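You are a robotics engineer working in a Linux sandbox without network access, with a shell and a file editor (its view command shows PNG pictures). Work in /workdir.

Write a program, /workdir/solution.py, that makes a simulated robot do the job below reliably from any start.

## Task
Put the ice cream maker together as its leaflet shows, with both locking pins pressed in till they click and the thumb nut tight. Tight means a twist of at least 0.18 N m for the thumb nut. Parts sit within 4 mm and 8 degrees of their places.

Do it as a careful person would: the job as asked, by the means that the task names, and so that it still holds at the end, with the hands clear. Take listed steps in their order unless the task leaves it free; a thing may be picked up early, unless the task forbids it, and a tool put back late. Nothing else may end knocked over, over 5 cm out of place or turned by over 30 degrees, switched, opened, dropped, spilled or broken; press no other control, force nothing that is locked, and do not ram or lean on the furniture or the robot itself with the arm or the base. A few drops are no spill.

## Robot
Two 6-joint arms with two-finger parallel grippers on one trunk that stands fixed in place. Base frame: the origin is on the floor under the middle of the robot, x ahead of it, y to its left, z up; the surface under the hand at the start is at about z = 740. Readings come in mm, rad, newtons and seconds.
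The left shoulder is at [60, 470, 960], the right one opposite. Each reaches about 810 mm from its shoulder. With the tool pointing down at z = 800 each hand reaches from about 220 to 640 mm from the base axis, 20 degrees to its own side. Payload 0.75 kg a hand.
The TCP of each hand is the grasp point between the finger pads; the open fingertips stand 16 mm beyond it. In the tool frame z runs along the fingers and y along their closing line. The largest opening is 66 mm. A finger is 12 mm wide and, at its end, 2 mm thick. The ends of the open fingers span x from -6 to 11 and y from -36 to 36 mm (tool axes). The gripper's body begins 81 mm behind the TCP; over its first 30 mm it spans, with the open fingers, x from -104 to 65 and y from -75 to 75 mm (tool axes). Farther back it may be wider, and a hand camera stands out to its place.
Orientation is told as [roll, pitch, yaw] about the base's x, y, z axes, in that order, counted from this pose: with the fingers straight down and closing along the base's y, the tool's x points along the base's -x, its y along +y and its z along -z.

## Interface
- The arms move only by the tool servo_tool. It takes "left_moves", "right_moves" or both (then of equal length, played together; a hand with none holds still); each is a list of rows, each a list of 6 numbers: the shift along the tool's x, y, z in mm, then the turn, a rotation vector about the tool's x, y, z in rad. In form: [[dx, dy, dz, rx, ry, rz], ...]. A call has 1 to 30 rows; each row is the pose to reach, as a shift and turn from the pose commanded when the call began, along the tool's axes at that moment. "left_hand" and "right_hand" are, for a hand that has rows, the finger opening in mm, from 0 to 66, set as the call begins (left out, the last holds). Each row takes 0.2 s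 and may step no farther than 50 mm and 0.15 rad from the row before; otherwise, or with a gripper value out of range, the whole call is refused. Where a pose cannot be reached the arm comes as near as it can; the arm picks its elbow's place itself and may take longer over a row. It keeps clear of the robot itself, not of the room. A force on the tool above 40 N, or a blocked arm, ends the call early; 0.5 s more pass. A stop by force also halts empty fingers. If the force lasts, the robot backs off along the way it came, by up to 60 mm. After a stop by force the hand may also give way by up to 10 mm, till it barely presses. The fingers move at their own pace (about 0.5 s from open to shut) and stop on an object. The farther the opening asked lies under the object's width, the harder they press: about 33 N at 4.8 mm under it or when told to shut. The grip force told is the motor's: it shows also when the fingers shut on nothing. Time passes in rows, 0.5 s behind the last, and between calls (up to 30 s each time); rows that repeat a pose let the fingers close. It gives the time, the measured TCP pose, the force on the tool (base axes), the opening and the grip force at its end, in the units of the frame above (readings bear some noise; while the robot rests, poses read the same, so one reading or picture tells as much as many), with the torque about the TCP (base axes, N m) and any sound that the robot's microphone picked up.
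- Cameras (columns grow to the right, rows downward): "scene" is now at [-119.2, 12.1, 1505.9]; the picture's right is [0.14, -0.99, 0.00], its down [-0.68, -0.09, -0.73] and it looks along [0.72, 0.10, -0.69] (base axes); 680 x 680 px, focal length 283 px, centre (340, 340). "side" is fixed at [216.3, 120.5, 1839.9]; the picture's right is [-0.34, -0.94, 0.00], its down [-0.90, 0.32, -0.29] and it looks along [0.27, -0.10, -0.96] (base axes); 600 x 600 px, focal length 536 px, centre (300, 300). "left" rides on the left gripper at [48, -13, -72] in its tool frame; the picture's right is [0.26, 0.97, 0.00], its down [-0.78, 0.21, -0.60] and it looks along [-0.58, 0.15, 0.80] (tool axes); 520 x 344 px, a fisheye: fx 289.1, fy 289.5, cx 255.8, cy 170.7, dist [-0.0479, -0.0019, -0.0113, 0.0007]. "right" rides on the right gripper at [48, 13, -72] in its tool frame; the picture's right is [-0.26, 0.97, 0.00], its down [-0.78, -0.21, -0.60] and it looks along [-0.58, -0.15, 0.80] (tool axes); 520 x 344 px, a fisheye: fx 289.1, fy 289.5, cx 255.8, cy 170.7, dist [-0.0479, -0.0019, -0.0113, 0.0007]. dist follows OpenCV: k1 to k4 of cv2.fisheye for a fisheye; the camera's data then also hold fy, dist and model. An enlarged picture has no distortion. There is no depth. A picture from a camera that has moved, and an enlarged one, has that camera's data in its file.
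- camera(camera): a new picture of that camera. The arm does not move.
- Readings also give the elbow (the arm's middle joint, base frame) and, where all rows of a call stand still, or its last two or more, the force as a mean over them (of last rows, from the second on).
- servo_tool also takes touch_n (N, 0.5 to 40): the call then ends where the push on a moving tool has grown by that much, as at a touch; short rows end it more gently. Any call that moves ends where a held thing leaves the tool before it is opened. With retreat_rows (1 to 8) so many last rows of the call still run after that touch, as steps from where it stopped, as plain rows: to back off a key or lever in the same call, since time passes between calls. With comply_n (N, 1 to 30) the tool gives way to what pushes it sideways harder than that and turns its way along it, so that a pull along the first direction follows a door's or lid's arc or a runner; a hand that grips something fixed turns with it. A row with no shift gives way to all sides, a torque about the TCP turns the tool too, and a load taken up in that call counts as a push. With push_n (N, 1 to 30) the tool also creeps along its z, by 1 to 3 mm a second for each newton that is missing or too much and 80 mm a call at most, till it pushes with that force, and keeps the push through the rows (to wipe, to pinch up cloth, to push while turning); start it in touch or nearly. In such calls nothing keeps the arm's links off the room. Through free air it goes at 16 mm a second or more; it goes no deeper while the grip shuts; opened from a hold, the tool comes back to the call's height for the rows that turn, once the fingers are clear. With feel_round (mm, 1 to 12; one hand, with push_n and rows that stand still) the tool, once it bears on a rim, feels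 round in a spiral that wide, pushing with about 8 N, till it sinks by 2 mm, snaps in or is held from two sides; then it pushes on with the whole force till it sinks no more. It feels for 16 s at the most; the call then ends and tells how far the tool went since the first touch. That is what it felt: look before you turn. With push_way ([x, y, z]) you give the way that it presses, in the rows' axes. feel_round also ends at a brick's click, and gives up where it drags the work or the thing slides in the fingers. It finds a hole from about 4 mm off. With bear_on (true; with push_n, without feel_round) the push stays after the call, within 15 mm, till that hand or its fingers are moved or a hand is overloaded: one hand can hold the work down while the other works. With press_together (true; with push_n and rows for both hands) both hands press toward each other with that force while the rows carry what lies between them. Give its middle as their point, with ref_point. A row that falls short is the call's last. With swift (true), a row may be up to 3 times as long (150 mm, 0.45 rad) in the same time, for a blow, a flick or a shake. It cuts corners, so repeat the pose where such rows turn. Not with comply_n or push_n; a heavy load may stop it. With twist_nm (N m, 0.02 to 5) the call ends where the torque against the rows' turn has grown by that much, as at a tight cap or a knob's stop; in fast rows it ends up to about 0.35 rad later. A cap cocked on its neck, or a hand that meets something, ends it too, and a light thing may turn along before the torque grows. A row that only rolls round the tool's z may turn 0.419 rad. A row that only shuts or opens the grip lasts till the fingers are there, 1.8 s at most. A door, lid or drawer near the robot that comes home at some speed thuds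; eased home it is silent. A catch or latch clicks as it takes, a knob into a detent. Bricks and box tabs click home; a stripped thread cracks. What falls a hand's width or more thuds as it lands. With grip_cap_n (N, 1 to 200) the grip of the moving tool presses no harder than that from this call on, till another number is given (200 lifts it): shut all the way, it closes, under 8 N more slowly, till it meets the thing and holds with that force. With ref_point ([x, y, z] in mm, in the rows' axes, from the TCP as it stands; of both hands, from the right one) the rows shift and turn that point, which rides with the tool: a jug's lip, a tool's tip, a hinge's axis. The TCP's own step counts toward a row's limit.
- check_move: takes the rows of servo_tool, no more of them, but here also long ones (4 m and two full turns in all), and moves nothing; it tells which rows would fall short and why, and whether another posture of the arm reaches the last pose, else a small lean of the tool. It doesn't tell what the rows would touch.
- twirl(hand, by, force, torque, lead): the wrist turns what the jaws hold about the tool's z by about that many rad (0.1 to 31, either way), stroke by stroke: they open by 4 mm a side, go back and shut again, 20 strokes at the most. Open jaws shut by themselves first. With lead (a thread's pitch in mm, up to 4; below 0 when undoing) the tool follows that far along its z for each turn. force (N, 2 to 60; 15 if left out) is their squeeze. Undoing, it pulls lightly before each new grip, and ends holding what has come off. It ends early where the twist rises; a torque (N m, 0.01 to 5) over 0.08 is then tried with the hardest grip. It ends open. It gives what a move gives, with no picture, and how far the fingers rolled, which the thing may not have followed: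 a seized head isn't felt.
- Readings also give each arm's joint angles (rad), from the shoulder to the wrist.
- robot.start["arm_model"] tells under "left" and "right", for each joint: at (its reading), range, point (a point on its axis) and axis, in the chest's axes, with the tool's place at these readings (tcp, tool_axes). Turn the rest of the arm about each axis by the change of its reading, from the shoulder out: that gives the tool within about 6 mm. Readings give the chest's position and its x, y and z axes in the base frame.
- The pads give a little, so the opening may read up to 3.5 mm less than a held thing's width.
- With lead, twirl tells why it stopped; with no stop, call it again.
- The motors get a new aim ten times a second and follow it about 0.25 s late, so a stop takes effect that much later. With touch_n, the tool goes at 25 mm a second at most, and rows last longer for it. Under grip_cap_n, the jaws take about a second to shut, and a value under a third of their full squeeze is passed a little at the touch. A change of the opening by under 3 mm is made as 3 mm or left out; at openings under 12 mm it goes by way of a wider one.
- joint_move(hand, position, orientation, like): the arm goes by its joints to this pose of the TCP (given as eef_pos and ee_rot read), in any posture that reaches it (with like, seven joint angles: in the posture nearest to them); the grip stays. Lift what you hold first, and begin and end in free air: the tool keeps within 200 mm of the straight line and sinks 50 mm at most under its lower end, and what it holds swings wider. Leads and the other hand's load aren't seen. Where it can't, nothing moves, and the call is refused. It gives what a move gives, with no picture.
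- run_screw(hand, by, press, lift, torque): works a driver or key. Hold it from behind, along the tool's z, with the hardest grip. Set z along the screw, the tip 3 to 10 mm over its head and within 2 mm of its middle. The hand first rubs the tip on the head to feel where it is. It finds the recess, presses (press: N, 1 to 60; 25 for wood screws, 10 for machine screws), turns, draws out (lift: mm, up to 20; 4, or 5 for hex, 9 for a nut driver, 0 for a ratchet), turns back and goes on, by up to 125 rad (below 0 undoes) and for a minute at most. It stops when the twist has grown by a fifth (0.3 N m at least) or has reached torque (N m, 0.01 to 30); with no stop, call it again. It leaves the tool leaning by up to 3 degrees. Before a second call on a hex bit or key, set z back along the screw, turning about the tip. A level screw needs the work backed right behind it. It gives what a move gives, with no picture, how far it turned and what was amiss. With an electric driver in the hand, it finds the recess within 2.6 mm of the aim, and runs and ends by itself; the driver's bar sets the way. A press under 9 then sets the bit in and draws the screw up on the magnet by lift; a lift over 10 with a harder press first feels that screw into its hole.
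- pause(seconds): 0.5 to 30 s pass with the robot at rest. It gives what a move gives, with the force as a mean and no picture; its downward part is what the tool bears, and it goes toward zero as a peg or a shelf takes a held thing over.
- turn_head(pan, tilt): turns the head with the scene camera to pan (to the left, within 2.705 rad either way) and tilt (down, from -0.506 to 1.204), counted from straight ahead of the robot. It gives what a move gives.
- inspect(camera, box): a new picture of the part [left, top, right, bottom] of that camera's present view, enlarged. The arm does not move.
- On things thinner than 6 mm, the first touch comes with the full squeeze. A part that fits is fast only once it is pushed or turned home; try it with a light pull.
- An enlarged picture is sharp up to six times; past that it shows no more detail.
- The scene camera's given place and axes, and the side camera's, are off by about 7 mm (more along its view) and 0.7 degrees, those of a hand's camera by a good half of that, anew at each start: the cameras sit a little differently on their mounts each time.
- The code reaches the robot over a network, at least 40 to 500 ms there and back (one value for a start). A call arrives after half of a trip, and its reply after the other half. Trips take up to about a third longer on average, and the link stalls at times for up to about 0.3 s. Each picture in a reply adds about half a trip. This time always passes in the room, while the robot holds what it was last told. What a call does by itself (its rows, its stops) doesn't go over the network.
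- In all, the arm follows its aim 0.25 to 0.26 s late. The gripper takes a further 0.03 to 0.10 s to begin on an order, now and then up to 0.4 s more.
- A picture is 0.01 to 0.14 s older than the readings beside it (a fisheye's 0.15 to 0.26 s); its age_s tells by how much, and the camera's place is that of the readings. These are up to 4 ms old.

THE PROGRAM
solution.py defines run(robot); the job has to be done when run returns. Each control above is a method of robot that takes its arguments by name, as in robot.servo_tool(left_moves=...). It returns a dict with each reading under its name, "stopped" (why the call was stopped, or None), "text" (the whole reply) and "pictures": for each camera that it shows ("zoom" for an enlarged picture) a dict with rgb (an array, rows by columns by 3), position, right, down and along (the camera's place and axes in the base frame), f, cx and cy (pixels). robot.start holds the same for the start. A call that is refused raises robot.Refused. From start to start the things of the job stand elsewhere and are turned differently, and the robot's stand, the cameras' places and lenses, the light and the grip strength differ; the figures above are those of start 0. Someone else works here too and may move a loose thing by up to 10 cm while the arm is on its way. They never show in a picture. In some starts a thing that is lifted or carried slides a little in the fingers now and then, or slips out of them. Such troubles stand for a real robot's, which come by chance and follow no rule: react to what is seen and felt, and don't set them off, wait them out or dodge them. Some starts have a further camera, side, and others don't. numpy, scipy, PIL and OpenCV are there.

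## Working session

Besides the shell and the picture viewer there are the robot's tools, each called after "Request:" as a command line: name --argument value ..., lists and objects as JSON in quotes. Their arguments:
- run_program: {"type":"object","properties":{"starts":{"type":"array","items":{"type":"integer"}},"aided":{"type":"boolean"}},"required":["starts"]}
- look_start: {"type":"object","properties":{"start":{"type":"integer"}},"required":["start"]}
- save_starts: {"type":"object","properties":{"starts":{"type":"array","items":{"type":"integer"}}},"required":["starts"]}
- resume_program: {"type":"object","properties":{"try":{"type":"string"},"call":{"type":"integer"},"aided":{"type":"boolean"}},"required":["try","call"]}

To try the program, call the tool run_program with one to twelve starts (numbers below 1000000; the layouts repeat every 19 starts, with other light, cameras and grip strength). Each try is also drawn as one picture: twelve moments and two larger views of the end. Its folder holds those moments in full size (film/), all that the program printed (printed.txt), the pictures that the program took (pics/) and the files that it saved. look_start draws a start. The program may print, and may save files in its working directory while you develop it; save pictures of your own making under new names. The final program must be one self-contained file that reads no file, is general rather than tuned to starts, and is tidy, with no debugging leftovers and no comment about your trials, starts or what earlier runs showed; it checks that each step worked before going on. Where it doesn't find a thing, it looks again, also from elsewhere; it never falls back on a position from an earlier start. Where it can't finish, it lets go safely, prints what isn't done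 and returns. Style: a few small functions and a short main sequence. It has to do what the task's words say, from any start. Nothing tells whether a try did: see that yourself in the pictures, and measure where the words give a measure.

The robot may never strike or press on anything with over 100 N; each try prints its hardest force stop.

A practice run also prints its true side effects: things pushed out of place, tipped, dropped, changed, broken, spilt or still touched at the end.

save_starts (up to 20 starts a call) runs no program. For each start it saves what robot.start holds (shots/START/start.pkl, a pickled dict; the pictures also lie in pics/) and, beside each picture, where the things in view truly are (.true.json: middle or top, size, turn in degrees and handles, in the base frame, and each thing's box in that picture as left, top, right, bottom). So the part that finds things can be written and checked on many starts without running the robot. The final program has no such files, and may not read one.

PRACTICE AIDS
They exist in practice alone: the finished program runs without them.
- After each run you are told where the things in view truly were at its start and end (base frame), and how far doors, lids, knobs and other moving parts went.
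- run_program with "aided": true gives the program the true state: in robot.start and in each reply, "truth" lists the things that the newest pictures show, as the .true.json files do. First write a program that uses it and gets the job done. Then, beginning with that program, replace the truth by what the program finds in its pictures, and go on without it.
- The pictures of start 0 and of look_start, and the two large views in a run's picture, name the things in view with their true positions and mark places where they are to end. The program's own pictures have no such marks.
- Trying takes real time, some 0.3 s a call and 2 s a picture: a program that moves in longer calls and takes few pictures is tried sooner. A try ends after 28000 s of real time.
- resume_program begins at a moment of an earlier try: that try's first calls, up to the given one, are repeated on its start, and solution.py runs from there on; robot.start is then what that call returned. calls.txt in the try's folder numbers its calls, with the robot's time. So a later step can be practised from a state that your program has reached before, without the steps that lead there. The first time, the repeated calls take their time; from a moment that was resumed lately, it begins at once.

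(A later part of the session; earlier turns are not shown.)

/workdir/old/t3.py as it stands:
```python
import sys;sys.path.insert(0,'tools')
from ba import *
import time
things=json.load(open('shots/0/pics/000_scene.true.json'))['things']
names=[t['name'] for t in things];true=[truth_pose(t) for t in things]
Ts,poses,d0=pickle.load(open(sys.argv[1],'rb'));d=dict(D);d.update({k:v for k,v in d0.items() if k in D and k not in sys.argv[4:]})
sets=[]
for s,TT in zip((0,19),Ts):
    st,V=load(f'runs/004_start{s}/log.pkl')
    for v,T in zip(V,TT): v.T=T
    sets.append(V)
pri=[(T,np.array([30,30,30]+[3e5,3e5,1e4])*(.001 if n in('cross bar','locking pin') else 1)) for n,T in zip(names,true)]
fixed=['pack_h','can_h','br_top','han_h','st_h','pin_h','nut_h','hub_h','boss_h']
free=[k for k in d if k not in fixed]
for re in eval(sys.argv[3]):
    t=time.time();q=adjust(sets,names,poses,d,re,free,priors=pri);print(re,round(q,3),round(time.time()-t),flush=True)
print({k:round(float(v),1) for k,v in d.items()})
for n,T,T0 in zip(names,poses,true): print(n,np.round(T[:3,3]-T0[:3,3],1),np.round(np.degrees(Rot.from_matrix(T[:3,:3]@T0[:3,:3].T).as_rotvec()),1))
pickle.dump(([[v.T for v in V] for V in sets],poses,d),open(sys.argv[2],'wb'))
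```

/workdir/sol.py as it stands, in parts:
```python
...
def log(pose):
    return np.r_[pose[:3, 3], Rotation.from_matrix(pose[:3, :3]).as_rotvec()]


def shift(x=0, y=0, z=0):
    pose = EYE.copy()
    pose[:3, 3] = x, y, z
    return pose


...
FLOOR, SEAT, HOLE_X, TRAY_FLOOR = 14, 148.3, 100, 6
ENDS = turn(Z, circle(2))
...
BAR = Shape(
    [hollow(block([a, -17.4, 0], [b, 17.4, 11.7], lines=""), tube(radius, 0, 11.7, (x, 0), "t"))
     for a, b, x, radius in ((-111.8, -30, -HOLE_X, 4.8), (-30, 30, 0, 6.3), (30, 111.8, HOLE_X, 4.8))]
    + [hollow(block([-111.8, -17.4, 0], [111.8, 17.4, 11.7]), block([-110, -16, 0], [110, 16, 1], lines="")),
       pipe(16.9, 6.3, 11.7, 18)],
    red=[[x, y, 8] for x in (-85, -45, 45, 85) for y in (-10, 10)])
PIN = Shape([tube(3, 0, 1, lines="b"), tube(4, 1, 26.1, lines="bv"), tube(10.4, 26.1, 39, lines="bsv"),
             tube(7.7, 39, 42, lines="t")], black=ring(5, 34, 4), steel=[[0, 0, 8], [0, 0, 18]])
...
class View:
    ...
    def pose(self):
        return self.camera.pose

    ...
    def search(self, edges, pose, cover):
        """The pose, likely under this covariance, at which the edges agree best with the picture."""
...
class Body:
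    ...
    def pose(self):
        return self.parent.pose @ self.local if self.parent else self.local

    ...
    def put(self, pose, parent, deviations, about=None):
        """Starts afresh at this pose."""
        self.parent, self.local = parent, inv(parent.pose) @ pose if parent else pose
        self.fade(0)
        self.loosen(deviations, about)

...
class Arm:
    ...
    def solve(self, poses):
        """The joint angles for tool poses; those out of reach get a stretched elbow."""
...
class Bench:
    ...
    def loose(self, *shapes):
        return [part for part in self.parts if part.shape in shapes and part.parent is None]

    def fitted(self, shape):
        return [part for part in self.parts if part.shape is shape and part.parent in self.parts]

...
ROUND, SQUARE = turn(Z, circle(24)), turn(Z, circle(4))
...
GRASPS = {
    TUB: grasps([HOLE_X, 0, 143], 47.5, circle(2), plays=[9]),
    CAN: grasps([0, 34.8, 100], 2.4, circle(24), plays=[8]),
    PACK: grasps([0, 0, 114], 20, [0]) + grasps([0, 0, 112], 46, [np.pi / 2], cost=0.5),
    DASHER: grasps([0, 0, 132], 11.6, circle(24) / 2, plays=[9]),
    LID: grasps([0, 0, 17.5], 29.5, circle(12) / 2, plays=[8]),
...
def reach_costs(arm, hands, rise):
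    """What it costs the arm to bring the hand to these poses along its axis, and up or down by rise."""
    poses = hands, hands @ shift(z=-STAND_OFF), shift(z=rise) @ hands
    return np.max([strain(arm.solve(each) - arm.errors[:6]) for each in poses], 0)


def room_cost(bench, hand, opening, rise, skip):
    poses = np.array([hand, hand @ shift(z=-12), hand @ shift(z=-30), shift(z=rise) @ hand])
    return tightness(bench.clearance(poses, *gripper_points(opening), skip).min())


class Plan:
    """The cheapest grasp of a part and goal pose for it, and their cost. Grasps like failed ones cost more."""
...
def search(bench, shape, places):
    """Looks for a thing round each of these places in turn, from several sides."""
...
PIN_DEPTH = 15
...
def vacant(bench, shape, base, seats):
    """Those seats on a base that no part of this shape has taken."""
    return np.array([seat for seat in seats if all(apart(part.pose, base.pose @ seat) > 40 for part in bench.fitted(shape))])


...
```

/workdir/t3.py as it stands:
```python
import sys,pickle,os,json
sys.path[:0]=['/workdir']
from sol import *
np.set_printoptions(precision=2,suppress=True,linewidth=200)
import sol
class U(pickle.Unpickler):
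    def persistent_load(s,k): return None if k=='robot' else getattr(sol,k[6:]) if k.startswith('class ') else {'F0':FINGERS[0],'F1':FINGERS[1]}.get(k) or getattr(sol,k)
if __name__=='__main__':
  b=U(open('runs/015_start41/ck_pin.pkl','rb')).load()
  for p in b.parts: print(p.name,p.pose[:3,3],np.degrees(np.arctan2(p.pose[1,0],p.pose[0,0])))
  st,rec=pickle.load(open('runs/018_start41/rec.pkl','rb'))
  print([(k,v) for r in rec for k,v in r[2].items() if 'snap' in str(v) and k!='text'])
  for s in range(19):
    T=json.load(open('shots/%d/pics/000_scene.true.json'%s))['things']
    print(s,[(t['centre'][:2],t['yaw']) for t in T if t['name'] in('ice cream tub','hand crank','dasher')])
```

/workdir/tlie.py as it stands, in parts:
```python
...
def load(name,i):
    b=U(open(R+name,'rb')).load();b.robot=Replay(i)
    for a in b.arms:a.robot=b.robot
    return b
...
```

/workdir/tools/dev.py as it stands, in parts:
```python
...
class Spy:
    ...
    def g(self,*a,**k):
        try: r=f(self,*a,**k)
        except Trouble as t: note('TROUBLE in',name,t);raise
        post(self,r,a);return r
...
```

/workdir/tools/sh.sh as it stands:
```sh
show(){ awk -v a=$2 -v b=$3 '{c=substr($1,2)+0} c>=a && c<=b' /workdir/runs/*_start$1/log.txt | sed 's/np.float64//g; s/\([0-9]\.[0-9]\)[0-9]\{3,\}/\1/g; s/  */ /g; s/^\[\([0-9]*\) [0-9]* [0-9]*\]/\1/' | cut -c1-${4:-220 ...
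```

```bash
cd /workdir; python3 /tmp/pinstat.py | awk '{print}' | grep -vE "^[0-9]+ [0-9]+ S " | cut -c1-150; echo; python3 /tmp/pinstat.py | wc -l;  grep -c . /dev/null; for s in 171 190; do grep -E "plan.*locking|Trouble|SEATED locking" runs/037_start$s/log.txt | cut -c1-190; done
```

```text
0 171 srsrsrsrsr [-1.1 1.7 14.8 0. [-0.2 -0.7 15.6 0 [ -0.7 -0.2  [-1.6 0.5 1.7 1.1 1.3 1. ] 60
0 171 srsrsrsrsr [-1.2 1. 15. 0.3  [ 0. -1.3 15.1 0. [ 1.1 -1. 14 [-1.6 0.5 1.7 1.1 1.3 1. ] 60
0 171 srsrsrsrsr [-1. 1.6 15.1 0.6 [-0.1 -0.1 15.2 0 [ 1.3 -1. 14 [-1.6 0.5 1.7 1.1 1.3 1. ] 60
0 171 srsrsrsR   [-1.1 1.2 15.3 0. [-2.5 -0.3 12. 0. [ -0.1 0.2 1 [-1.6 0.5 1.7 1.1 1.3 1. ] 60
0 190 srsrsrsrsr [-1.2 1. 14.1 0.5 [ 0.8 -0.9 14.4 0 [ -0.8 0.1 1 [-1.6 0.5 1.7 1.1 1.3 1. ] 60
0 190 srsrsrsrsr [-1.4 -1.5 14.8 - [-0.7 0.4 14.3 -0 [ -1. 0.5 14 [-0.9 0.4 1.9 -1.3 1. -1. ] 60
0 190 srsrsrsrsr [-1.3 -1.3 15.1 - [-0.4 1.5 14.5 -0 [ 0.9 -0.3 1 [-0.9 0.4 1.9 -1.3 1. -1. ] 60
1 153 sR         [-0.8 0.7 12.9 0. [-0.1 0.9 9.9 0.5 [ 0.4 1. 147 [-0.6 0.8 1.4 -1.4 1.2 -1.1] 70
1 191 srS        [-0.8 -0.4 13.3 - [-1. -0.4 12.5 -0 [ -0.6 -0.6  [-1.6 0.7 1.5 1.1 1.3 1.1] 60
2 154 sR         [ 1. 0.3 11.3 -0. [ 0.8 0.1 9.1 -0. [ -2.3 0.6 1 [-1.4 0.5 1.8 1.1 1.4 0.9] 60
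2 154 srsrsrsrS  [-1.8 1. 14.4 0.2 [-0.3 1.7 9.6 -0. [ 0.7 0.7 14 [-1.4 0.8 1.2 1.2 1. 1.4] 60
2 173 srsrsR     [-1.1 -0.9 14.2 - [-1.3 -0.3 12.5 - [ 0.6 0.1 14 [-1.4 0.8 1.2 1.2 1. 1.4] 60
3 155 sR         [-1.4 0.2 10.8 0. [-1.4 -0.4 8.9 -0 [ -1.2 1.1 1 [-0.6 0.9 1.2 -1.5 1.3 2.1] 80
3 155 srsrsrsrsr [-0.7 -1.6 11.8 - [ 0.2 -1. 12.6 -0 [ 0.3 0.2 14 [-0.6 0.8 1.2 -1.3 1.3 -1.1] 70
3 155 srsrsrsrsr [-0.9 -1.2 11.2 - [ 0.2 -0.1 11.4 - [ 0.3 -0. 14 [-0.6 0.8 1.3 -1.3 1.2 -1.1] 70
3 155 srsrsrsrsr [-0.8 -1.2 12.1 - [-0.9 -0.7 11.4 - [ -0.2 -0.5  [-0.6 0.7 1.4 -1.4 1.2 -1.1] 70
3 155 srsrsR     [-0.9 -1.1 14.3 - [ 0.2 0.3 10.5 0. [ -0.6 -0.2  [-0.6 0.7 1.4 -1.4 1.2 -1.1] 70
3 193 srsR       [-0.3 -1.1 14.5 - [-1.9 0.5 11.9 -0 [ 0.1 0.7 14 [-0.6 0.9 1.2 -1.3 1.4 -1.2] 70
5 157 srsrsrsrsr [ 1.3 -0.8 14.6 - [-0.1 -0.6 14.8 - [ 0.9 -0.6 1 [-1.6 0.4 2. 1.2 1.2 0.9] 60
5 157 srsrsrsrsr [-1.2 0.5 11. 0.5 [-0.9 -0.5 13.6 0 [ -0.8 -0.7  [-0.8 0.8 1.2 -1.2 1. -1.4] 60
5 195 srsrsrsrsr [ 1.3 1.4 15.2 0. [-0.4 0.3 14.8 0. [ -1.8 0.6 1 [-1.6 0.4 2. 1.2 1.2 0.9] 60
6 196 srsrsrsR   [-0.9 1.6 14.6 0. [ 0.3 -0.6 12.5 0 [ 0.3 -0.3 1 [-1.6 0.5 1.8 1.2 1.1 1. ] 60
8 179 sR         [-0.5 1.2 17.7 0. [ 0.9 0.5 11.4 0. [ -0.5 0.6 1 [-1.4 0.8 1.3 1.5 1. -2. ] 70
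9 180 srsR       [ 0.9 -0.3 14.4 - [ 0.7 -1.2 12.4 - [ -0.5 0.5 1 [-1.4 0.8 1.2 1.2 1. 1.4] 60
12 164 sR         [-0.3 1.3 11. 0.5 [-0.1 0.7 10.7 1. [ -0.4 0.3 1 [-0.6 0.9 1.2 -1.3 1.4 -1.1] 70
12 164 srsR       [-1.6 -0.7 15.1 - [ 0.4 -0.3 8.4 -0 [ -1.1 0.4 1 [-1.6 0.5 1.7 1.2 1.2 1.1] 60
14 166 sR         [ 0.1 1. 12.3 0.5 [ 0. 0.9 10.6 0.4 [ -1.3 0.1 1 [-0.4 0.6 1.8 -1.4 1.3 -0.9] 70
14 166 srsrsr     [-0. 0.9 15.3 0.4 [-1.4 -0.9 11.6 0 [ 0.4 0.5 14 [-1.2 0.9 0.9 1.1 0.9 1.6] 60
14 166 srsrsrsrsr [ 1.2 1.4 14.9 0. [-1.6 -0.8 17.1 0 [ -0.8 0.6 1 [-1.2 0.9 0.9 1.1 0.9 1.6] 60
14 166 srsrsrsR   [ 0.3 1.6 14.2 0. [-2.5 -0.9 9.5 0. [ 1.7 0.1 14 [-1.2 0.9 0.9 1.1 0.9 1.6] 60

78
0
[325 752 3075] plan left locking pin [474. 452. 755.] cost 12.79 w 20.40 30.40 pitch 80 q [ 0.1  0.7  1.5 -0.4  1.1  0.4] [-1.7  0.5  2.   1.6  1.3 -2.5] 6.7s
[325 752 3078] plan left locking pin [463. 391. 756.] cost 11.00 w 20.40 25.40 pitch 70 q [-0.2  0.9  1.2 -0.   1.6 -2.2] [-0.6  0.9  1.1 -1.2  1.5 -1.2] 2.5s
[325 752 3081] plan left locking pin [463. 391. 756.] cost 2.69 w 8 18 pitch 80 q [-0.2  0.7  1.6  0.   1.1 -2.2] [-0.5  0.5  2.   0.4  0.8 -1.3] 3.5s
[345 814 3261] plan left locking pin [474. 452. 755.] cost 12.54 w 20.40 30.40 pitch 80 q [ 0.1  0.7  1.5 -0.4  1.1  0.4] [-1.7  0.5  2.   1.6  1.3 -2.5] 7.0s
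[345 814 3271] plan left locking pin [402. 352. 757.] cost 3.87 w 20.40 30.40 pitch 60 q [-0.7  0.4  2.3  1.2  0.5 -2.3] [-0.6  0.7  1.4 -1.2  1.1 -1.2] 10.0s
[347 834 3318] plan left locking pin [474. 452. 755.] cost 12.52 w 20.40 30.40 pitch 80 q [ 0.1  0.7  1.5 -0.4  1.1  0.4] [-1.7  0.5  2.   1.6  1.3 -2.5] 7.3s
[347 834 3329] plan left locking pin [404. 346. 755.] cost 3.82 w 20.40 30.40 pitch 60 q [-0.7  0.4  2.3  1.   0.6 -2.2] [-0.6  0.7  1.4 -1.2  1.1 -1.2] 10.4s
[379 909 3557] SEATED locking pin [ 1.2 -0.1 10.6  0.4 -1.1 -0. ]
[379 909 3557] plan left locking pin [412.  10. 884.] cost 3.37 w 0 0 pitch 15 q [-0.9  0.7  1.   0.   1.2 -0.1] [-0.9  0.7  1.   0.   1.2 -0.1] 0.1s
[379 909 3557] plan right locking pin [412.  10. 884.] cost 3.79 w 0 0 pitch 15 q [ 0.9  0.8  0.8 -0.   1.3 -0. ] [ 0.9  0.8  0.9  0.   1.3 -0. ] 0.1s
[397 945 3664] plan left locking pin [474. 452. 755.] cost 12.80 w 20.40 30.40 pitch 80 q [ 0.1  0.7  1.5 -0.4  1.1  0.4] [-1.7  0.5  2.   1.6  1.3 -2.5] 4.8s
[397 945 3666] plan left locking pin [474. 452. 755.] cost 2.42 w 8 18 pitch 80 q [-0.1  0.6  1.7  0.   1.  -0.1] [-0.3  0.4  2.1 -0.4  0.7 -1.9] 1.8s
[417 994 3807] plan left locking pin [390. 321. 757.] cost 3.92 w 20.40 30.40 pitch 60 q [-0.1  0.4  2.3 -1.2  0.5  2.3] [-1.6  0.5  1.7  1.1  1.3  1. ] 5.9s
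[420 1008 3856] plan left locking pin [389. 322. 755.] cost 4.08 w 20.40 30.40 pitch 60 q [-0.1  0.4  2.4 -1.2  0.4  2.2] [-1.6  0.5  1.7  1.1  1.3  1. ] 6.4s
[512 1171 4905] Trouble: the locking pin does not go in
[515 1176 4937] plan left locking pin [213.  27. 939.] cost 1.85 w 19.50 29.50 pitch 61 q [-1.6  0.4  1.7  1.1  1.3  1.1] [-0.1  0.4  2.3 -1.2  0.5  2.3] 0.1s
[533 1214 5115] plan left locking pin [390. 321. 757.] cost 3.92 w 20.40 30.40 pitch 60 q [-0.1  0.4  2.3 -1.2  0.5  2.3] [-1.6  0.5  1.7  1.1  1.3  1. ] 8.1s
[535 1230 5171] plan left locking pin [395. 317. 749.] cost 3.76 w 20.40 30.40 pitch 60 q [-0.2  0.4  2.2 -0.6  0.5  1.6] [-1.6  0.5  1.7  1.1  1.3  1. ] 12.3s
[656 1443 6620] Trouble: the locking pin does not go in
[659 1448 6658] plan left locking pin [212.  25. 938.] cost 2.27 w 19.50 29.50 pitch 55 q [-1.6  0.4  1.6  1.   1.3  1.2] [-0.   0.4  2.3 -1.3  0.6  2.5] 0.1s
[677 1485 6797] plan left locking pin [390. 322. 757.] cost 3.92 w 20.40 30.40 pitch 60 q [-0.1  0.4  2.3 -1.2  0.5  2.3] [-1.6  0.5  1.7  1.1  1.3  1. ] 7.7s
[810 1717 8265] Trouble: the locking pin does not go in
[813 1722 8299] plan left locking pin [211.  26. 938.] cost 2.35 w 19.50 29.50 pitch 56 q [-1.6  0.4  1.6  1.   1.3  1.2] [-0.   0.4  2.3 -1.3  0.6  2.4] 0.1s
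[831 1760 8430] plan left locking pin [391. 322. 757.] cost 3.92 w 20.40 30.40 pitch 60 q [-0.1  0.4  2.3 -1.2  0.5  2.3] [-1.6  0.5  1.7  1.1  1.3  1. ] 5.9s
[983 2023 10142] Trouble: the locking pin does not go in
[986 2028 10172] plan left locking pin [210.  24. 938.] cost 2.06 w 19.50 29.50 pitch 56 q [-1.6  0.4  1.6  1.   1.4  1.2] [-0.   0.4  2.3 -1.3  0.6  2.4] 0.1s
[1004 2066 10311] plan left locking pin [392. 321. 757.] cost 3.91 w 20.40 30.40 pitch 60 q [-0.1  0.4  2.3 -1.2  0.5  2.3] [-1.6  0.5  1.7  1.1  1.3  1. ] 8.8s
[1098 2244 11489] Trouble: the locking pin does not go in
[1101 2249 11518] plan left locking pin [209.  24. 938.] cost 1.68 w 19.50 29.50 pitch 60 q [-1.7  0.4  1.6  1.1  1.4  1.2] [-0.1  0.4  2.3 -1.2  0.5  2.3] 0.1s
[1119 2286 11648] plan left locking pin [392. 320. 757.] cost 3.91 w 20.40 30.40 pitch 60 q [-0.1  0.4  2.3 -1.2  0.5  2.3] [-1.6  0.5  1.7  1.1  1.3  1. ] 7.9s
[1243 2504 12912] SEATED locking pin [-2.5 -0.1  6.3 -0.7  0.9  0.3]
[1243 2504 12912] plan left locking pin [212.  23. 879.] cost 3.07 w 0 0 pitch 15 q [-1.3  0.3  1.6  0.2  1.1 -0.8] [-1.3  0.3  1.6  0.2  1.1 -0.8] 0.1s
[1243 2504 12912] plan right locking pin [212.  23. 879.] cost 3.10 w 0 0 pitch 15 q [ 1.2  0.4  1.4  0.1  1.1 -0.6] [ 1.2  0.5  1.4  0.2  1.1 -0.6] 0.1s
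[1270 2566 13145] Trouble: the right arm stopped: stopped in row 6 (right hand): the held thing left the tool; the commanded pose is now the measured one
[1321 2675 13661] Trouble: the thumb nut is not where it was
[333 722 2949] plan left locking pin [461. 391. 756.] cost 13.81 w 20.40 25.40 pitch 60 q [-0.3  1.   1.1  0.1  1.7 -2.3] [-0.6  0.7  1.4 -1.2  1.1 -1.2] 2.2s
[333 722 2955] plan left locking pin [474. 451. 754.] cost 9.67 w 20.40 25.40 pitch 80 q [ 0.1  0.8  1.5 -0.5  1.1  0.5] [-1.7  0.5  2.1  1.8  1.2 -2.6] 6.8s
[333 722 2957] plan left locking pin [474. 451. 754.] cost 2.52 w 8 18 pitch 80 q [-0.1  0.6  1.7  0.1  0.9 -0.1] [-0.3  0.4  2.1 -0.4  0.7 -1.9] 2.0s
[354 781 3147] plan left locking pin [461. 391. 756.] cost 15.54 w 20.40 25.40 pitch 60 q [-0.3  1.   1.1  0.1  1.7 -2.3] [-0.6  0.7  1.4 -1.2  1.1 -1.2] 3.6s
[354 781 3159] plan left locking pin [390. 321. 757.] cost 3.94 w 20.40 30.40 pitch 60 q [-0.1  0.4  2.3 -1.2  0.5  2.3] [-1.6  0.5  1.7  1.1  1.3  1. ] 12.1s
[453 952 4053] Trouble: the locking pin does not go in
[456 957 4093] plan left locking pin [209.  25. 938.] cost 1.75 w 19.30 29.30 pitch 64 q [-1.7  0.4  1.7  1.2  1.4  1.1] [-0.1  0.4  2.3 -1.   0.5  2.1] 0.1s
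[485 1019 4304] plan left locking pin [394. 317. 750.] cost 3.64 w 20.40 30.40 pitch 60 q [-0.2  0.4  2.2 -0.6  0.6  1.5] [-1.6  0.4  1.8  1.2  1.1  1. ] 15.1s
[485 1019 4309] plan left locking pin [468. 383. 756.] cost 5.31 w 20.40 25.40 pitch 60 q [-0.4  0.9  1.3  0.3  1.4 -2.5] [-0.6  0.7  1.4 -1.2  1.1 -1.2] 5.0s
[579 1199 5426] Trouble: the locking pin does not go in
[582 1203 5452] plan left locking pin [207.  26. 938.] cost 2.04 w 19.30 29.30 pitch 64 q [-1.7  0.4  1.8  1.2  1.3  1.1] [-0.7  0.4  2.2  0.9  0.6 -1.9] 0.1s
[611 1268 5704] plan left locking pin [409. 351. 750.] cost 3.51 w 20.40 30.40 pitch 70 q [-0.5  0.4  2.1  0.2  0.6 -1.2] [-0.6  0.9  1.1 -1.2  1.4 -1.2] 15.8s
[611 1268 5715] plan left locking pin [467. 378. 756.] cost 3.50 w 20.40 30.40 pitch 60 q [-0.4  0.8  1.4  0.2  1.3 -2.5] [-0.6  0.7  1.4 -1.2  1.1 -1.2] 11.5s
[642 1355 6035] SEATED locking pin [ 1.3 -0.4 10.   0.2 -1.4 -0.1]
[642 1355 6036] plan left locking pin [410.  10. 883.] cost 3.35 w 0 0 pitch 15 q [-0.9  0.6  1.   0.   1.2 -0.1] [-0.9  0.7  1.   0.   1.2 -0.1] 0.1s
[642 1355 6036] plan right locking pin [410.  10. 883.] cost 3.77 w 0 0 pitch 15 q [ 0.9  0.8  0.8  0.   1.3 -0. ] [ 0.9  0.7  0.9  0.   1.3 -0.1] 0.1s
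[659 1389 6166] plan left locking pin [409. 351. 750.] cost 3.67 w 20.40 30.40 pitch 60 q [-0.6  0.4  2.2  0.6  0.5 -1.6] [-0.9  0.4  1.9 -1.3  1.  -1. ] 10.5s
[773 1578 7395] Trouble: the locking pin does not go in
[776 1583 7422] plan left locking pin [210.  25. 941.] cost 1.41 w 19.30 29.30 pitch 82 q [-0.8  0.4  2.  -1.6  1.3 -0.8] [-0.5  0.4  2.2  0.2  0.5 -1.2] 0.1s
[793 1611 7529] plan left locking pin [403. 350. 756.] cost 3.95 w 20.40 30.40 pitch 60 q [-0.7  0.4  2.3  1.2  0.5 -2.3] [-0.9  0.4  1.9 -1.3  1.  -1. ] 6.2s
[906 1797 8707] Trouble: the locking pin does not go in
[909 1801 8731] plan left locking pin [207.  27. 939.] cost 1.51 w 19.30 29.30 pitch 81 q [-0.8  0.4  2.  -1.6  1.3 -0.8] [-0.5  0.4  2.2  0.3  0.5 -1.3] 0.1s
[926 1829 8821] plan left locking pin [404. 351. 756.] cost 3.95 w 20.40 30.40 pitch 60 q [-0.7  0.4  2.3  1.2  0.5 -2.3] [-0.9  0.4  1.9 -1.3  1.  -0.9] 5.5s
[928 1841 8859] plan left locking pin [407. 353. 748.] cost 3.68 w 20.40 30.40 pitch 60 q [-0.5  0.4  2.2  0.5  0.5 -1.5] [-0.9  0.4  1.9 -1.3  1.  -0.9] 10.3s
[960 1906 9118] SEATED locking pin [ 1.6 -2.9  4.6 -2.3 -4.   0.4]
[960 1906 9118] plan left locking pin [210.  27. 878.] cost 3.07 w 0 0 pitch 15 q [-1.4  0.3  1.6  0.3  1.1 -0.9] [-1.3  0.3  1.6  0.2  1.  -0.8] 0.1s
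[960 1906 9118] plan right locking pin [210.  27. 878.] cost 3.10 w 0 0 pitch 15 q [ 1.3  0.4  1.4  0.1  1.  -0.5] [ 1.2  0.5  1.4  0.1  1.1 -0.6] 0.1s
```

```bash
cd /workdir; for r in $(ls runs | cut -c1-3 | sort -u | tail -22); do n=$(ls -d runs/${r}_* | wc -l); f=$(ls -d runs/${r}_* | head -1); echo $r n=$n $(tail -1 $f/log.txt 2>/dev/null | cut -c1-100); done; . tools/sh.sh; show 171 440 470 150
```

```text
015 n=1 [45 733] calls 45 pics 9 clock 733.30 real 218
016 n=1 [24 758] calls 24 pics 9 clock 758.40 real 152
017 n=1 [18 738] calls 18 pics 5 clock 737.70 real 60
018 n=1 [23 745] calls 23 pics 6 clock 745.40 real 145
019 n=1 [140 894] calls 140 pics 32 clock 893.90 real 773
020 n=1 [114 853] calls 114 pics 26 clock 852.60 real 527
021 n=1 [62 879] calls 62 pics 18 clock 878.80 real 312
022 n=1 [15 987] calls 15 pics 5 clock 986.80 real 197
023 n=1 [117 1169] calls 117 pics 14 clock 1168.80 real 595
024 n=1 [54 1205] calls 54 pics 2 clock 1205.40 real 308
025 n=1 [54 1185] calls 54 pics 26 clock 1185.40 real 258
026 n=1 [418 1577] calls 418 pics 76 clock 1577.10 real 3158
027 n=4 [429 838 1629] calls 429 pics 117 clock 838.20 real 1629
028 n=12 [25 98 273] calls 25 pics 11 clock 97.90 real 273
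029 n=7 [26 110 225] calls 26 pics 11 clock 109.60 real 225
031 n=12 [1213 2665 5782] calls 1213 pics 263 clock 2664.90 real 5781
032 n=1 [426 1724 3239] calls 426 pics 63 clock 1724.30 real 2125
033 n=1 [173 1693 7334] calls 173 pics 48 clock 1693.20 real 2269
034 n=1 [209 1743 3133] calls 209 pics 52 clock 1742.70 real 3130
035 n=12 [743 1449 6645] calls 743 pics 143 clock 1449.40 real 6645
036 n=12 [591 2496 8579] calls 591 pics 250 clock 2495.90 real 8579
037 n=12 [1524 3073 15786] calls 1524 pics 276 clock 3073.10 real 15786
440 move right 12 [ 298. -559. 1082.] err [-2.3 0.9 2.4] w 66.00
442 move right 17 [ 483. -206. 983.] err [ 0.4 -0.3 -2. ] w 66.00
443 pic 175 right f339 tub 0.88 [-0.6 -0.5 0.3 -0. 0. -0. ]
443 pic 175 right f339 tray 0.96 [-0.2 -0.4 0.1 0. 0. -0. ]
444 move right 23 [ 486. -193. 977.] err [ 0.4 0.6 -8.7] w 66.00
445 pic 176 right f339 tray 0.95 [ 0. -0.1 -0.3 -0.1 -0. -0. ]
445 detect dasher 3 0.09 [ 466. -287. 772.] tilt 99 10.8s
446 move right 12 [ 478. -213. 986.] err [ 0.5 -0.4 2.4] w 66.00
447 pic 177 right f339 tray 0.95 [-0.1 0.2 -0.3 0. -0. -0. ]
447 detect dasher 4 0.39 [ 467. -286. 773.] tilt 92 15.3s
448 move right 17 [ 299. -559. 1083.] err [-1.3 0.4 3.4] w 66.00
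450 move right 14 [ 333. -206. 985.] err [-1. -0.6 -0. ] w 66.00
451 pic 179 right f339 tub 0.94 [-0.3 -0.4 0.3 -0.1 0. -0. ]
451 pic 179 right f339 tray 0.93 [ 0. -0.3 0.6 -0. -0.1 -0. ]
452 move right 23 [ 352. -203. 984.] err [ 0.9 0.7 -2.1] w 66.00
453 pic 180 right f339 tub 1.00 [ 0.3 -0.5 0.3 -0.1 -0. 0. ]
453 pic 180 right f339 tray 0.92 [ 0.2 -0.1 0.2 -0. -0. 0. ]
453 detect dasher 3 0.11 [ 329. -501. 787.] tilt 81 10.0s
454 move right 11 [ 337. -208. 985.] err [-0.6 -0.6 0. ] w 66.00
455 pic 181 right f339 tub 0.98 [-0.2 -0.5 0.2 -0.1 0. 0. ]
455 pic 181 right f339 tray 0.89 [ 0.1 -0.1 0.4 -0. -0. 0. ]
455 detect dasher 4 0.25 [ 463. -283. 769.] tilt 102 16.1s
456 move right 14 [ 299. -560. 1083.] err [-0.5 0. 2.6] w 66.00
458 move right 18 [ 562. -216. 973.] err [-0.4 1.4 -4.9] w 66.00
459 pic 183 right f339 tray 0.98 [-0.4 -0.6 0.1 0. 0. 0. ]
460 move right 23 [ 573. -212. 970.] err [ 0.6 0.3 -11. ] w 66.00
461 pic 184 right f339 tray 0.94 [-0.4 -0.3 0. -0. 0. 0. ]
461 detect dasher 3 0.15 [646. 58. 831.] tilt 34 10.9s
462 move right 10 [ 556. -225. 974.] err [-0.6 -0.7 -2. ] w 66.00
463 pic 185 right f339 tray 0.95 [-0.6 0.1 -0.1 0. 0. 0. ]
463 detect dasher 4 0.35 [ 464. -285. 771.] tilt 91 14.6s
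464 move right 18 [ 297. -559. 1086.] err [-2.3 1.5 5.7] w 66.00
466 move right 24 [452. -79. 975.] err [-0.7 -0.4 -0.9] w 66.00
467 pic 187 right f339 tub 0.86 [-0.7 -0.5 0.4 -0.1 -0.1 -0.1]
467 pic 187 right f339 tray 0.74 [-0.6 0.1 -0.3 -0. 0.1 0.1]
467 pic 187 right f339 tray 0.94 [ 0.2 -0.1 0.3 -0. -0. 0. ]
468 move right 23 [464. -52. 970.] err [ 1.6 -0.9 -11.5] w 66.00
469 pic 188 right f339 tub 0.82 [-0.4 -0.5 0.8 0.1 -0. 0. ]
469 pic 188 right f339 tray 0.94 [-0.3 -0.1 -0.1 -0.1 0.1 -0. ]
469 detect dasher 3 0.15 [664. 215. 777.] tilt 91 8.7s
470 move right 11 [463. -64. 984.] err [0.2 0.5 3.7] w 66.00
440 move left 1 [201. 24. 935.] err [ 0.3 -0.7 8. ] w 19.50
440 SINK locking pin (22.7,) False [-0.6 0.9 27.3 0.5 0.4 -0.1]
441 move left 1 [201. 24. 935.] err [ 0.1 -2.3 4.9] w 19.50
442 move left 1 [201. 24. 935.] err [ 2. -1.3 4.9] w 19.50
443 move left 1 [201. 24. 935.] err [ 0.1 -2. 4.9] w 19.50
444 move left 1 [201. 24. 935.] err [ 2.1 -3.6 4.8] w 19.50
445 move left 1 [201. 24. 935.] err [ 2. -1.5 4.9] w 19.50
446 move left 1 [201. 25. 935.] err [ 0.7 -3.4 4.9] w 19.50
447 move left 1 [200. 25. 935.] err [ 2.7 -2.3 4.7] w 19.50
448 move left 1 [200. 25. 935.] err [ 0.9 -1. 4.9] w 19.50
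448 RUB locking pin (22.7, 1.2) False [-0.1 -0.5 27.1 0.3 0.7 -0.4]
449 move left 1 [200. 24. 937.] err [-0.2 -0.2 -3.7] w 19.50
451 pic 117 left f549 tub 0.84 [-0.4 -0.1 -0.6 -0. 0. 0. ]
451 pic 117 left f549 cross bar 0.92 [ 0. 0.1 0.2 -0.1 0. 0. ]
451 pic 117 left f549 locking pin 0.74 [ 0. -0. -0. -0.1 -0.1 0. ]
451 pic 118 scene f1941 tub 0.77 [ 0.1 0. 0. 0. -0. -0. ]
451 pic 118 scene f1941 cross bar 0.84 [-0.2 -0.1 -0. 0. 0. -0.1]
451 LOOK locking pin [ 1.7 1.1 28.6 -0.5 -0.2 -0.2] base [ 0.4 -0.2 148.2 -0. 0.7 179.9] hand [ 24.5 -0.4 -27.8 -0.1 -59.8 0.1] 
452 move left 1 [201. 24. 938.] err [-0. -0.2 -1.3] w 19.50
452 AIM locking pin (30.7, 0.8) [ 0.1 0.2 29.4 -0.1 -0.1 0. ]
453 move left 1 [201. 25. 936.] err [-0.2 0.6 0.9] w 19.50
454 move left 1 [201. 24. 935.] err [ 0.1 -0.4 3.7] w 19.50
455 move left 1 [201. 24. 935.] err [ 0.2 -0.7 6.6] w 19.50
455 SINK locking pin (22.7,) False [-0.7 1. 27. 0.3 0.7 -0.4]
456 move left 1 [201. 24. 935.] err [ 1. -2.8 4.9] w 19.50
457 move left 1 [200. 24. 936.] err [0.8 0.1 5.3] w 19.50
458 move left 1 [201. 24. 935.] err [-1. -2.8 4.6] w 19.50
459 move left 1 [201. 25. 935.] err [ 2.7 -2. 5. ] w 19.50
460 move left 1 [201. 24. 935.] err [ 0.2 -0.2 4.7] w 19.50
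461 move left 1 [201. 26. 935.] err [ 0.8 -2.8 4.9] w 19.50
462 move left 1 [200. 25. 935.] err [1.9 0.1 5.2] w 19.50
463 move left 1 [200. 25. 935.] err [-1.5 -1.1 4.7] w 19.50
463 RUB locking pin (22.7, 2) False [ 0.3 0.1 26.9 0.1 0.4 -0.4]
464 move left 1 [200. 25. 939.] err [-0.5 0.1 -1.8] w 19.50
466 pic 119 left f549 tub 0.83 [-0.3 -0. -0.4 -0. 0.1 0.1]
466 pic 119 left f549 cross bar 0.92 [ 0.1 0.1 0.2 -0.1 0. -0. ]
466 pic 119 left f549 locking pin 0.67 [ 0. -0. 0. -0. -0.1 -0. ]
466 pic 120 scene f1941 tub 0.76 [ 0.1 -0.1 0. 0. -0. -0. ]
466 pic 120 scene f1941 cross bar 0.84 [-0.2 -0.1 -0.1 0. 0. -0.1]
466 LOOK locking pin [ 1.9 0.9 30.3 -0.3 -0.4 -0.2] base [ 0.5 -0.2 148.3 -0.1 0.7 179.9] hand [ 24.5 -0.4 -27.8 -0.2 -59.9 0.1] 
467 move left 1 [201. 26. 939.] err [0.4 1.6 0.4] w 19.50
468 move left 1 [201. 24. 941.] err [ 0. -0.3 1.4] w 19.50
468 AIM locking pin (30.7, 0.8) [-0.1 0.3 32.1 0. -0. 0. ]
469 move left 1 [201. 25. 938.] err [0.3 0.1 0.6] w 19.50
470 move left 1 [200. 24. 937.] err [-0.3 -0.9 3. ] w 19.50
```

```bash
cd /workdir; cat > t17.py <<'E'
from t3 import *
import glob,re
def table(f):
    b=U(open(f,'rb')).load();bar,=b.fitted(BAR);arm=b.arms[0]
    holes = vacant(b, PIN, bar, ENDS @ shift(HOLE_X, 0, -PIN_DEPTH))
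    goals=bar.pose@(holes[:,None]@ROUND).reshape(-1,4,4)
    pin=b.loose(PIN)[0];print(f,pin.pose[:3,3].round(),goals[0][:3,3].round())
    for pitch in (50,60,70,80,90):
        for up in (1,0):
            G=[g for g in GRASPS[PIN] if round(np.degrees(np.arccos(-g.pose[2,2])))==pitch and (g.pose[Z,X]>0)==up]
            p=Plan(b,arm,pin,goals,50,G);g=p.grasp;take=pin.pose@g.pose;put=p.goal@g.pose
            print(pitch,'cam up' if up else 'cam down','%.1f'%p.cost,'take reach %.1f room %.1f put reach %.1f room %.1f'%(reach_costs(arm,take,40),room_cost(b,take,g.opening,40,None),reach_costs(arm,put,50),room_cost(b,put,g.width+8,50,pin)),arm.solve(put).round(1),put[:3,Z].round(1),flush=True)
for f in sys.argv[1:]: table(f)
E
ls runs/037_start171/ck_* runs/037_start190/ck_* runs/037_start195/ck_* | tr '\n' ' '
```

```text
runs/037_start171/ck_0_32.pkl runs/037_start171/ck_10_1004.pkl runs/037_start171/ck_10_1119.pkl runs/037_start171/ck_10_397.pkl runs/037_start171/ck_10_533.pkl runs/037_start171/ck_10_677.pkl runs/037_start171/ck_10_831.pkl runs/037_start171/ck_12_1260.pkl runs/037_start171/ck_12_1279.pkl runs/037_start171/ck_13_1317.pkl runs/037_start171/ck_13_1327.pkl runs/037_start171/ck_14_1360.pkl runs/037_start171/ck_1_78.pkl runs/037_start171/ck_2_107.pkl runs/037_start171/ck_3_135.pkl runs/037_start171/ck_4_163.pkl runs/037_start171/ck_5_192.pkl runs/037_start171/ck_6_229.pkl runs/037_start171/ck_7_270.pkl runs/037_start171/ck_8_314.pkl runs/037_start171/ck_trouble_1098.pkl runs/037_start171/ck_trouble_1270.pkl runs/037_start171/ck_trouble_1321.pkl runs/037_start171/ck_trouble_512.pkl runs/037_start171/ck_trouble_656.pkl runs/037_start171/ck_trouble_810.pkl runs/037_start171/ck_trouble_983.pkl runs/037_start190/ck_0_31.pkl runs/037_start190/ck_10_659.pkl runs/037_start190/ck_10_793.pkl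 runs/037_start190/ck_10_926.pkl runs/037_start190/ck_12_979.pkl runs/037_start190/ck_13_1012.pkl runs/037_start190/ck_14_1042.pkl runs/037_start190/ck_1_77.pkl runs/037_start190/ck_2_109.pkl runs/037_start190/ck_3_139.pkl runs/037_start190/ck_4_166.pkl runs/037_start190/ck_5_197.pkl runs/037_start190/ck_6_229.pkl runs/037_start190/ck_7_274.pkl runs/037_start190/ck_8_322.pkl runs/037_start190/ck_8_474.pkl runs/037_start190/ck_8_600.pkl runs/037_start190/ck_trouble_453.pkl runs/037_start190/ck_trouble_579.pkl runs/037_start190/ck_trouble_773.pkl runs/037_start190/ck_trouble_906.pkl runs/037_start195/ck_0_32.pkl runs/037_start195/ck_0_48.pkl runs/037_start195/ck_10_549.pkl runs/037_start195/ck_12_622.pkl runs/037_start195/ck_13_653.pkl runs/037_start195/ck_14_683.pkl runs/037_start195/ck_1_95.pkl runs/037_start195/ck_2_129.pkl runs/037_start195/ck_3_157.pkl runs/037_start195/ck_4_183.pkl runs/037_start195/ck_5_211.pkl runs/037_start195/ck_6_248.pkl runs/037_start195/ck_7_287.pkl runs/037_start195/ck_8_334.pkl runs/037_start195/ck_8_486.pkl runs/037_start195/ck_trouble_40.pkl runs/037_start195/ck_trouble_464.pkl 
```

```bash
cd /workdir; (OMP_NUM_THREADS=1 python3 t17.py runs/037_start171/ck_10_533.pkl > /tmp/o0.txt 2>&1 &  OMP_NUM_THREADS=1 python3 t17.py runs/037_start190/ck_10_793.pkl runs/037_start195/ck_8_486.pkl > /tmp/o1.txt 2>&1; wait); cat /tmp/o0.txt /tmp/o1.txt
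```

```text
runs/037_start171/ck_10_533.pkl [390. 321. 757.] [214.  25. 874.]
50 cam up 4.3 take reach 0.4 room 0.5 put reach 0.0 room 1.7 [-1.6  0.4  1.7  1.   1.2  1.1] [ 0.8 -0.  -0.6]
50 cam down 6.9 take reach 0.4 room 0.3 put reach 0.0 room 5.5 [-1.6  0.4  1.7  1.   1.2 -2. ] [ 0.8 -0.  -0.6]
60 cam up 3.9 take reach 0.5 room 0.5 put reach 0.1 room 1.4 [-1.6  0.5  1.7  1.1  1.3  1. ] [ 0.9 -0.1 -0.5]
60 cam down 6.5 take reach 0.5 room 0.3 put reach 0.1 room 4.7 [-1.6  0.5  1.7  1.1  1.3 -2.1] [ 0.9 -0.1 -0.5]
70 cam up 6.4 take reach 0.6 room 0.4 put reach 0.9 room 3.3 [-1.   0.3  2.3 -2.2  0.8 -0.5] [-0.1 -0.9 -0.4]
70 cam down 5.0 take reach 0.6 room 0.3 put reach 0.1 room 2.9 [-1.7  0.6  1.7  1.3  1.4 -2.3] [ 0.9 -0.1 -0.3]
80 cam up 23.3 take reach 0.2 room 0.7 put reach 0.7 room 20.1 [-0.9  0.4  2.3 -2.1  1.1 -0.4] [-0.2 -1.  -0.2]
80 cam down 7.2 take reach 0.5 room 0.2 put reach 0.2 room 4.8 [-1.7  0.5  2.   1.6  1.3 -2.5] [ 0.9 -0.3 -0.2]
90 cam up 37.3 take reach 0.3 room 0.2 put reach 0.5 room 34.4 [-0.8  0.6  2.2 -2.   1.4 -0.4] [-0.3 -0.9 -0. ]
90 cam down 27.8 take reach 0.1 room 0.5 put reach 1.2 room 23.8 [-0.9  0.5  2.3 -2.2  1.3  2.8] [-0.2 -1.  -0. ]
runs/037_start190/ck_10_793.pkl [403. 350. 756.] [210.  24. 872.]
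50 cam up 4.3 take reach 0.4 room 0.5 put reach 0.0 room 1.7 [-0.9  0.5  1.7 -1.   1.2 -1.1] [-0.6 -0.5 -0.6]
50 cam down 6.9 take reach 0.4 room 0.3 put reach 0.0 room 5.5 [-0.9  0.4  1.7 -1.   1.2  2. ] [-0.6 -0.5 -0.6]
60 cam up 4.0 take reach 0.5 room 0.5 put reach 0.1 room 1.4 [-0.9  0.4  1.9 -1.3  1.  -1. ] [-0.5 -0.7 -0.5]
60 cam down 6.4 take reach 0.5 room 0.3 put reach 0.1 room 4.7 [-0.9  0.5  1.7 -1.1  1.3  2.1] [-0.7 -0.6 -0.5]
70 cam up 6.4 take reach 0.5 room 0.4 put reach 1.0 room 3.3 [-1.   0.3  2.3 -2.2  0.8 -0.4] [-0.1 -0.9 -0.3]
70 cam down 5.1 take reach 0.6 room 0.3 put reach 0.1 room 2.9 [-1.7  0.6  1.7  1.3  1.4 -2.3] [ 0.9 -0.1 -0.3]
80 cam up 23.2 take reach 0.2 room 0.7 put reach 0.7 room 20.1 [-0.9  0.4  2.3 -2.2  1.1 -0.4] [-0.2 -1.  -0.2]
80 cam down 7.4 take reach 0.5 room 0.2 put reach 0.2 room 4.8 [-1.7  0.5  2.   1.6  1.3 -2.5] [ 0.9 -0.3 -0.2]
90 cam up 37.2 take reach 0.3 room 0.2 put reach 0.5 room 34.4 [-0.8  0.6  2.2 -2.   1.4 -0.4] [-0.3 -0.9 -0. ]
90 cam down 27.8 take reach 0.1 room 0.5 put reach 1.4 room 23.8 [-0.9  0.5  2.3 -2.2  1.3  2.9] [-0.2 -1.  -0. ]
runs/037_start195/ck_8_486.pkl [388. 384. 756.] [251.  90. 873.]
50 cam up 22.7 take reach 0.2 room 18.7 put reach 0.1 room 1.7 [-1.5  0.4  1.9  1.   1.2  1. ] [ 0.8  0.1 -0.6]
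50 cam down 25.5 take reach 0.3 room 18.6 put reach 0.1 room 5.5 [-1.5  0.3  1.9  1.   1.1 -2.1] [ 0.8 -0.  -0.6]
60 cam up 20.9 take reach 0.1 room 17.3 put reach 0.1 room 1.4 [-1.6  0.4  2.   1.2  1.2  0.9] [ 0.9 -0.  -0.5]
60 cam down 22.9 take reach 0.1 room 17.2 put reach 0.1 room 4.7 [-1.5  0.4  1.9  1.1  1.3 -2.2] [ 0.9  0.1 -0.5]
70 cam up 20.1 take reach 0.2 room 16.7 put reach 0.2 room 1.7 [-0.7  0.3  2.3 -1.7  1.1 -0.6] [-0.3 -0.9 -0.3]
70 cam down 20.7 take reach 0.1 room 16.4 put reach 0.1 room 2.9 [-1.6  0.5  1.9  1.2  1.4 -2.4] [ 0.9  0.1 -0.3]
80 cam up 23.4 take reach 0.1 room 14.4 put reach 0.3 room 6.5 [-0.6  0.4  2.3 -1.8  1.3 -0.4] [-0.3 -0.9 -0.2]
80 cam down 20.7 take reach 0.1 room 13.7 put reach 0.2 room 4.8 [-1.6  0.5  2.   1.4  1.4 -2.5] [ 1.  -0.  -0.2]
90 cam up 31.0 take reach 0.0 room 15.0 put reach 0.3 room 13.2 [-0.6  0.6  2.2 -1.7  1.5 -0.4] [-0.4 -0.9 -0. ]
90 cam down 25.4 take reach 0.0 room 12.5 put reach 0.3 room 10.1 [-0.6  0.6  2.2 -1.7  1.5  2.7] [-0.4 -0.9 -0. ]
```

```bash
cd /workdir; cat > /tmp/gstat.py <<'E'
import glob,re,collections
S=collections.defaultdict(collections.Counter)
for f in sorted(glob.glob('runs/03[5-9]_start*/log.txt')):
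    cur=None;seq=''
    for l in open(f):
        m=re.search(r'(SINK|RUB) ([a-z ]+) \((-?\d+\.?\d*)[^)]*\) (\w+)',l.replace('np.float64(','').replace('),',','))
        if m and float(m.group(3))>-3:
            key=(m.group(2),round(float(m.group(3))))
            if key!=cur: seq=''
            cur=key;seq+=m.group(1)[0].lower() if m.group(4)=='False' else m.group(1)[0]
            if m.group(4)=='True' or len(seq)==10: S[key][seq]+=1;cur=None
for k in sorted(S): print(k,dict(S[k].most_common()))
E
python3 /tmp/gstat.py
```

```text
('can', 26) {'S': 35, 'sR': 1}
('can', 67) {'S': 36}
('crank', 6) {'S': 28, 'sR': 3, 'srS': 1}
('crank', 18) {'S': 30, 'sR': 2}
('cross bar', 4) {'S': 32}
('cross bar', 15) {'S': 31, 'sR': 1}
('cross bar', 25) {'S': 32}
('cross bar', 37) {'S': 32, 'srS': 1}
('dasher', 22) {'S': 34}
('dasher', 107) {'S': 34}
('ice pack', 63) {'S': 140, 'sR': 4, 'srsR': 1}
('lid', 2) {'S': 34}
('lid', 40) {'S': 34}
('lid', 50) {'S': 34}
('lid', 62) {'S': 33, 'sR': 1}
('locking pin', 11) {'S': 11, 'srsrsrsrsr': 6, 'sR': 5, 'srsrsrsrS': 1, 'srsrsR': 1, 'srsR': 1, 'srsrsrsR': 1}
('locking pin', 13) {'S': 37, 'srsrsrsrsr': 7, 'srsR': 2, 'srsrsrsR': 2, 'srsrsR': 1, 'sR': 1, 'srS': 1}
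('locking pin', 23) {'S': 63, 'sR': 4, 'srsrS': 3, 'srsR': 3, 'srsrsrsrsr': 3, 'srsrsR': 2, 'srS': 2, 'srsrsrsR': 1}
('thumb nut', 6) {'S': 26, 'sR': 3, 'srS': 2, 'srsR': 1}
```

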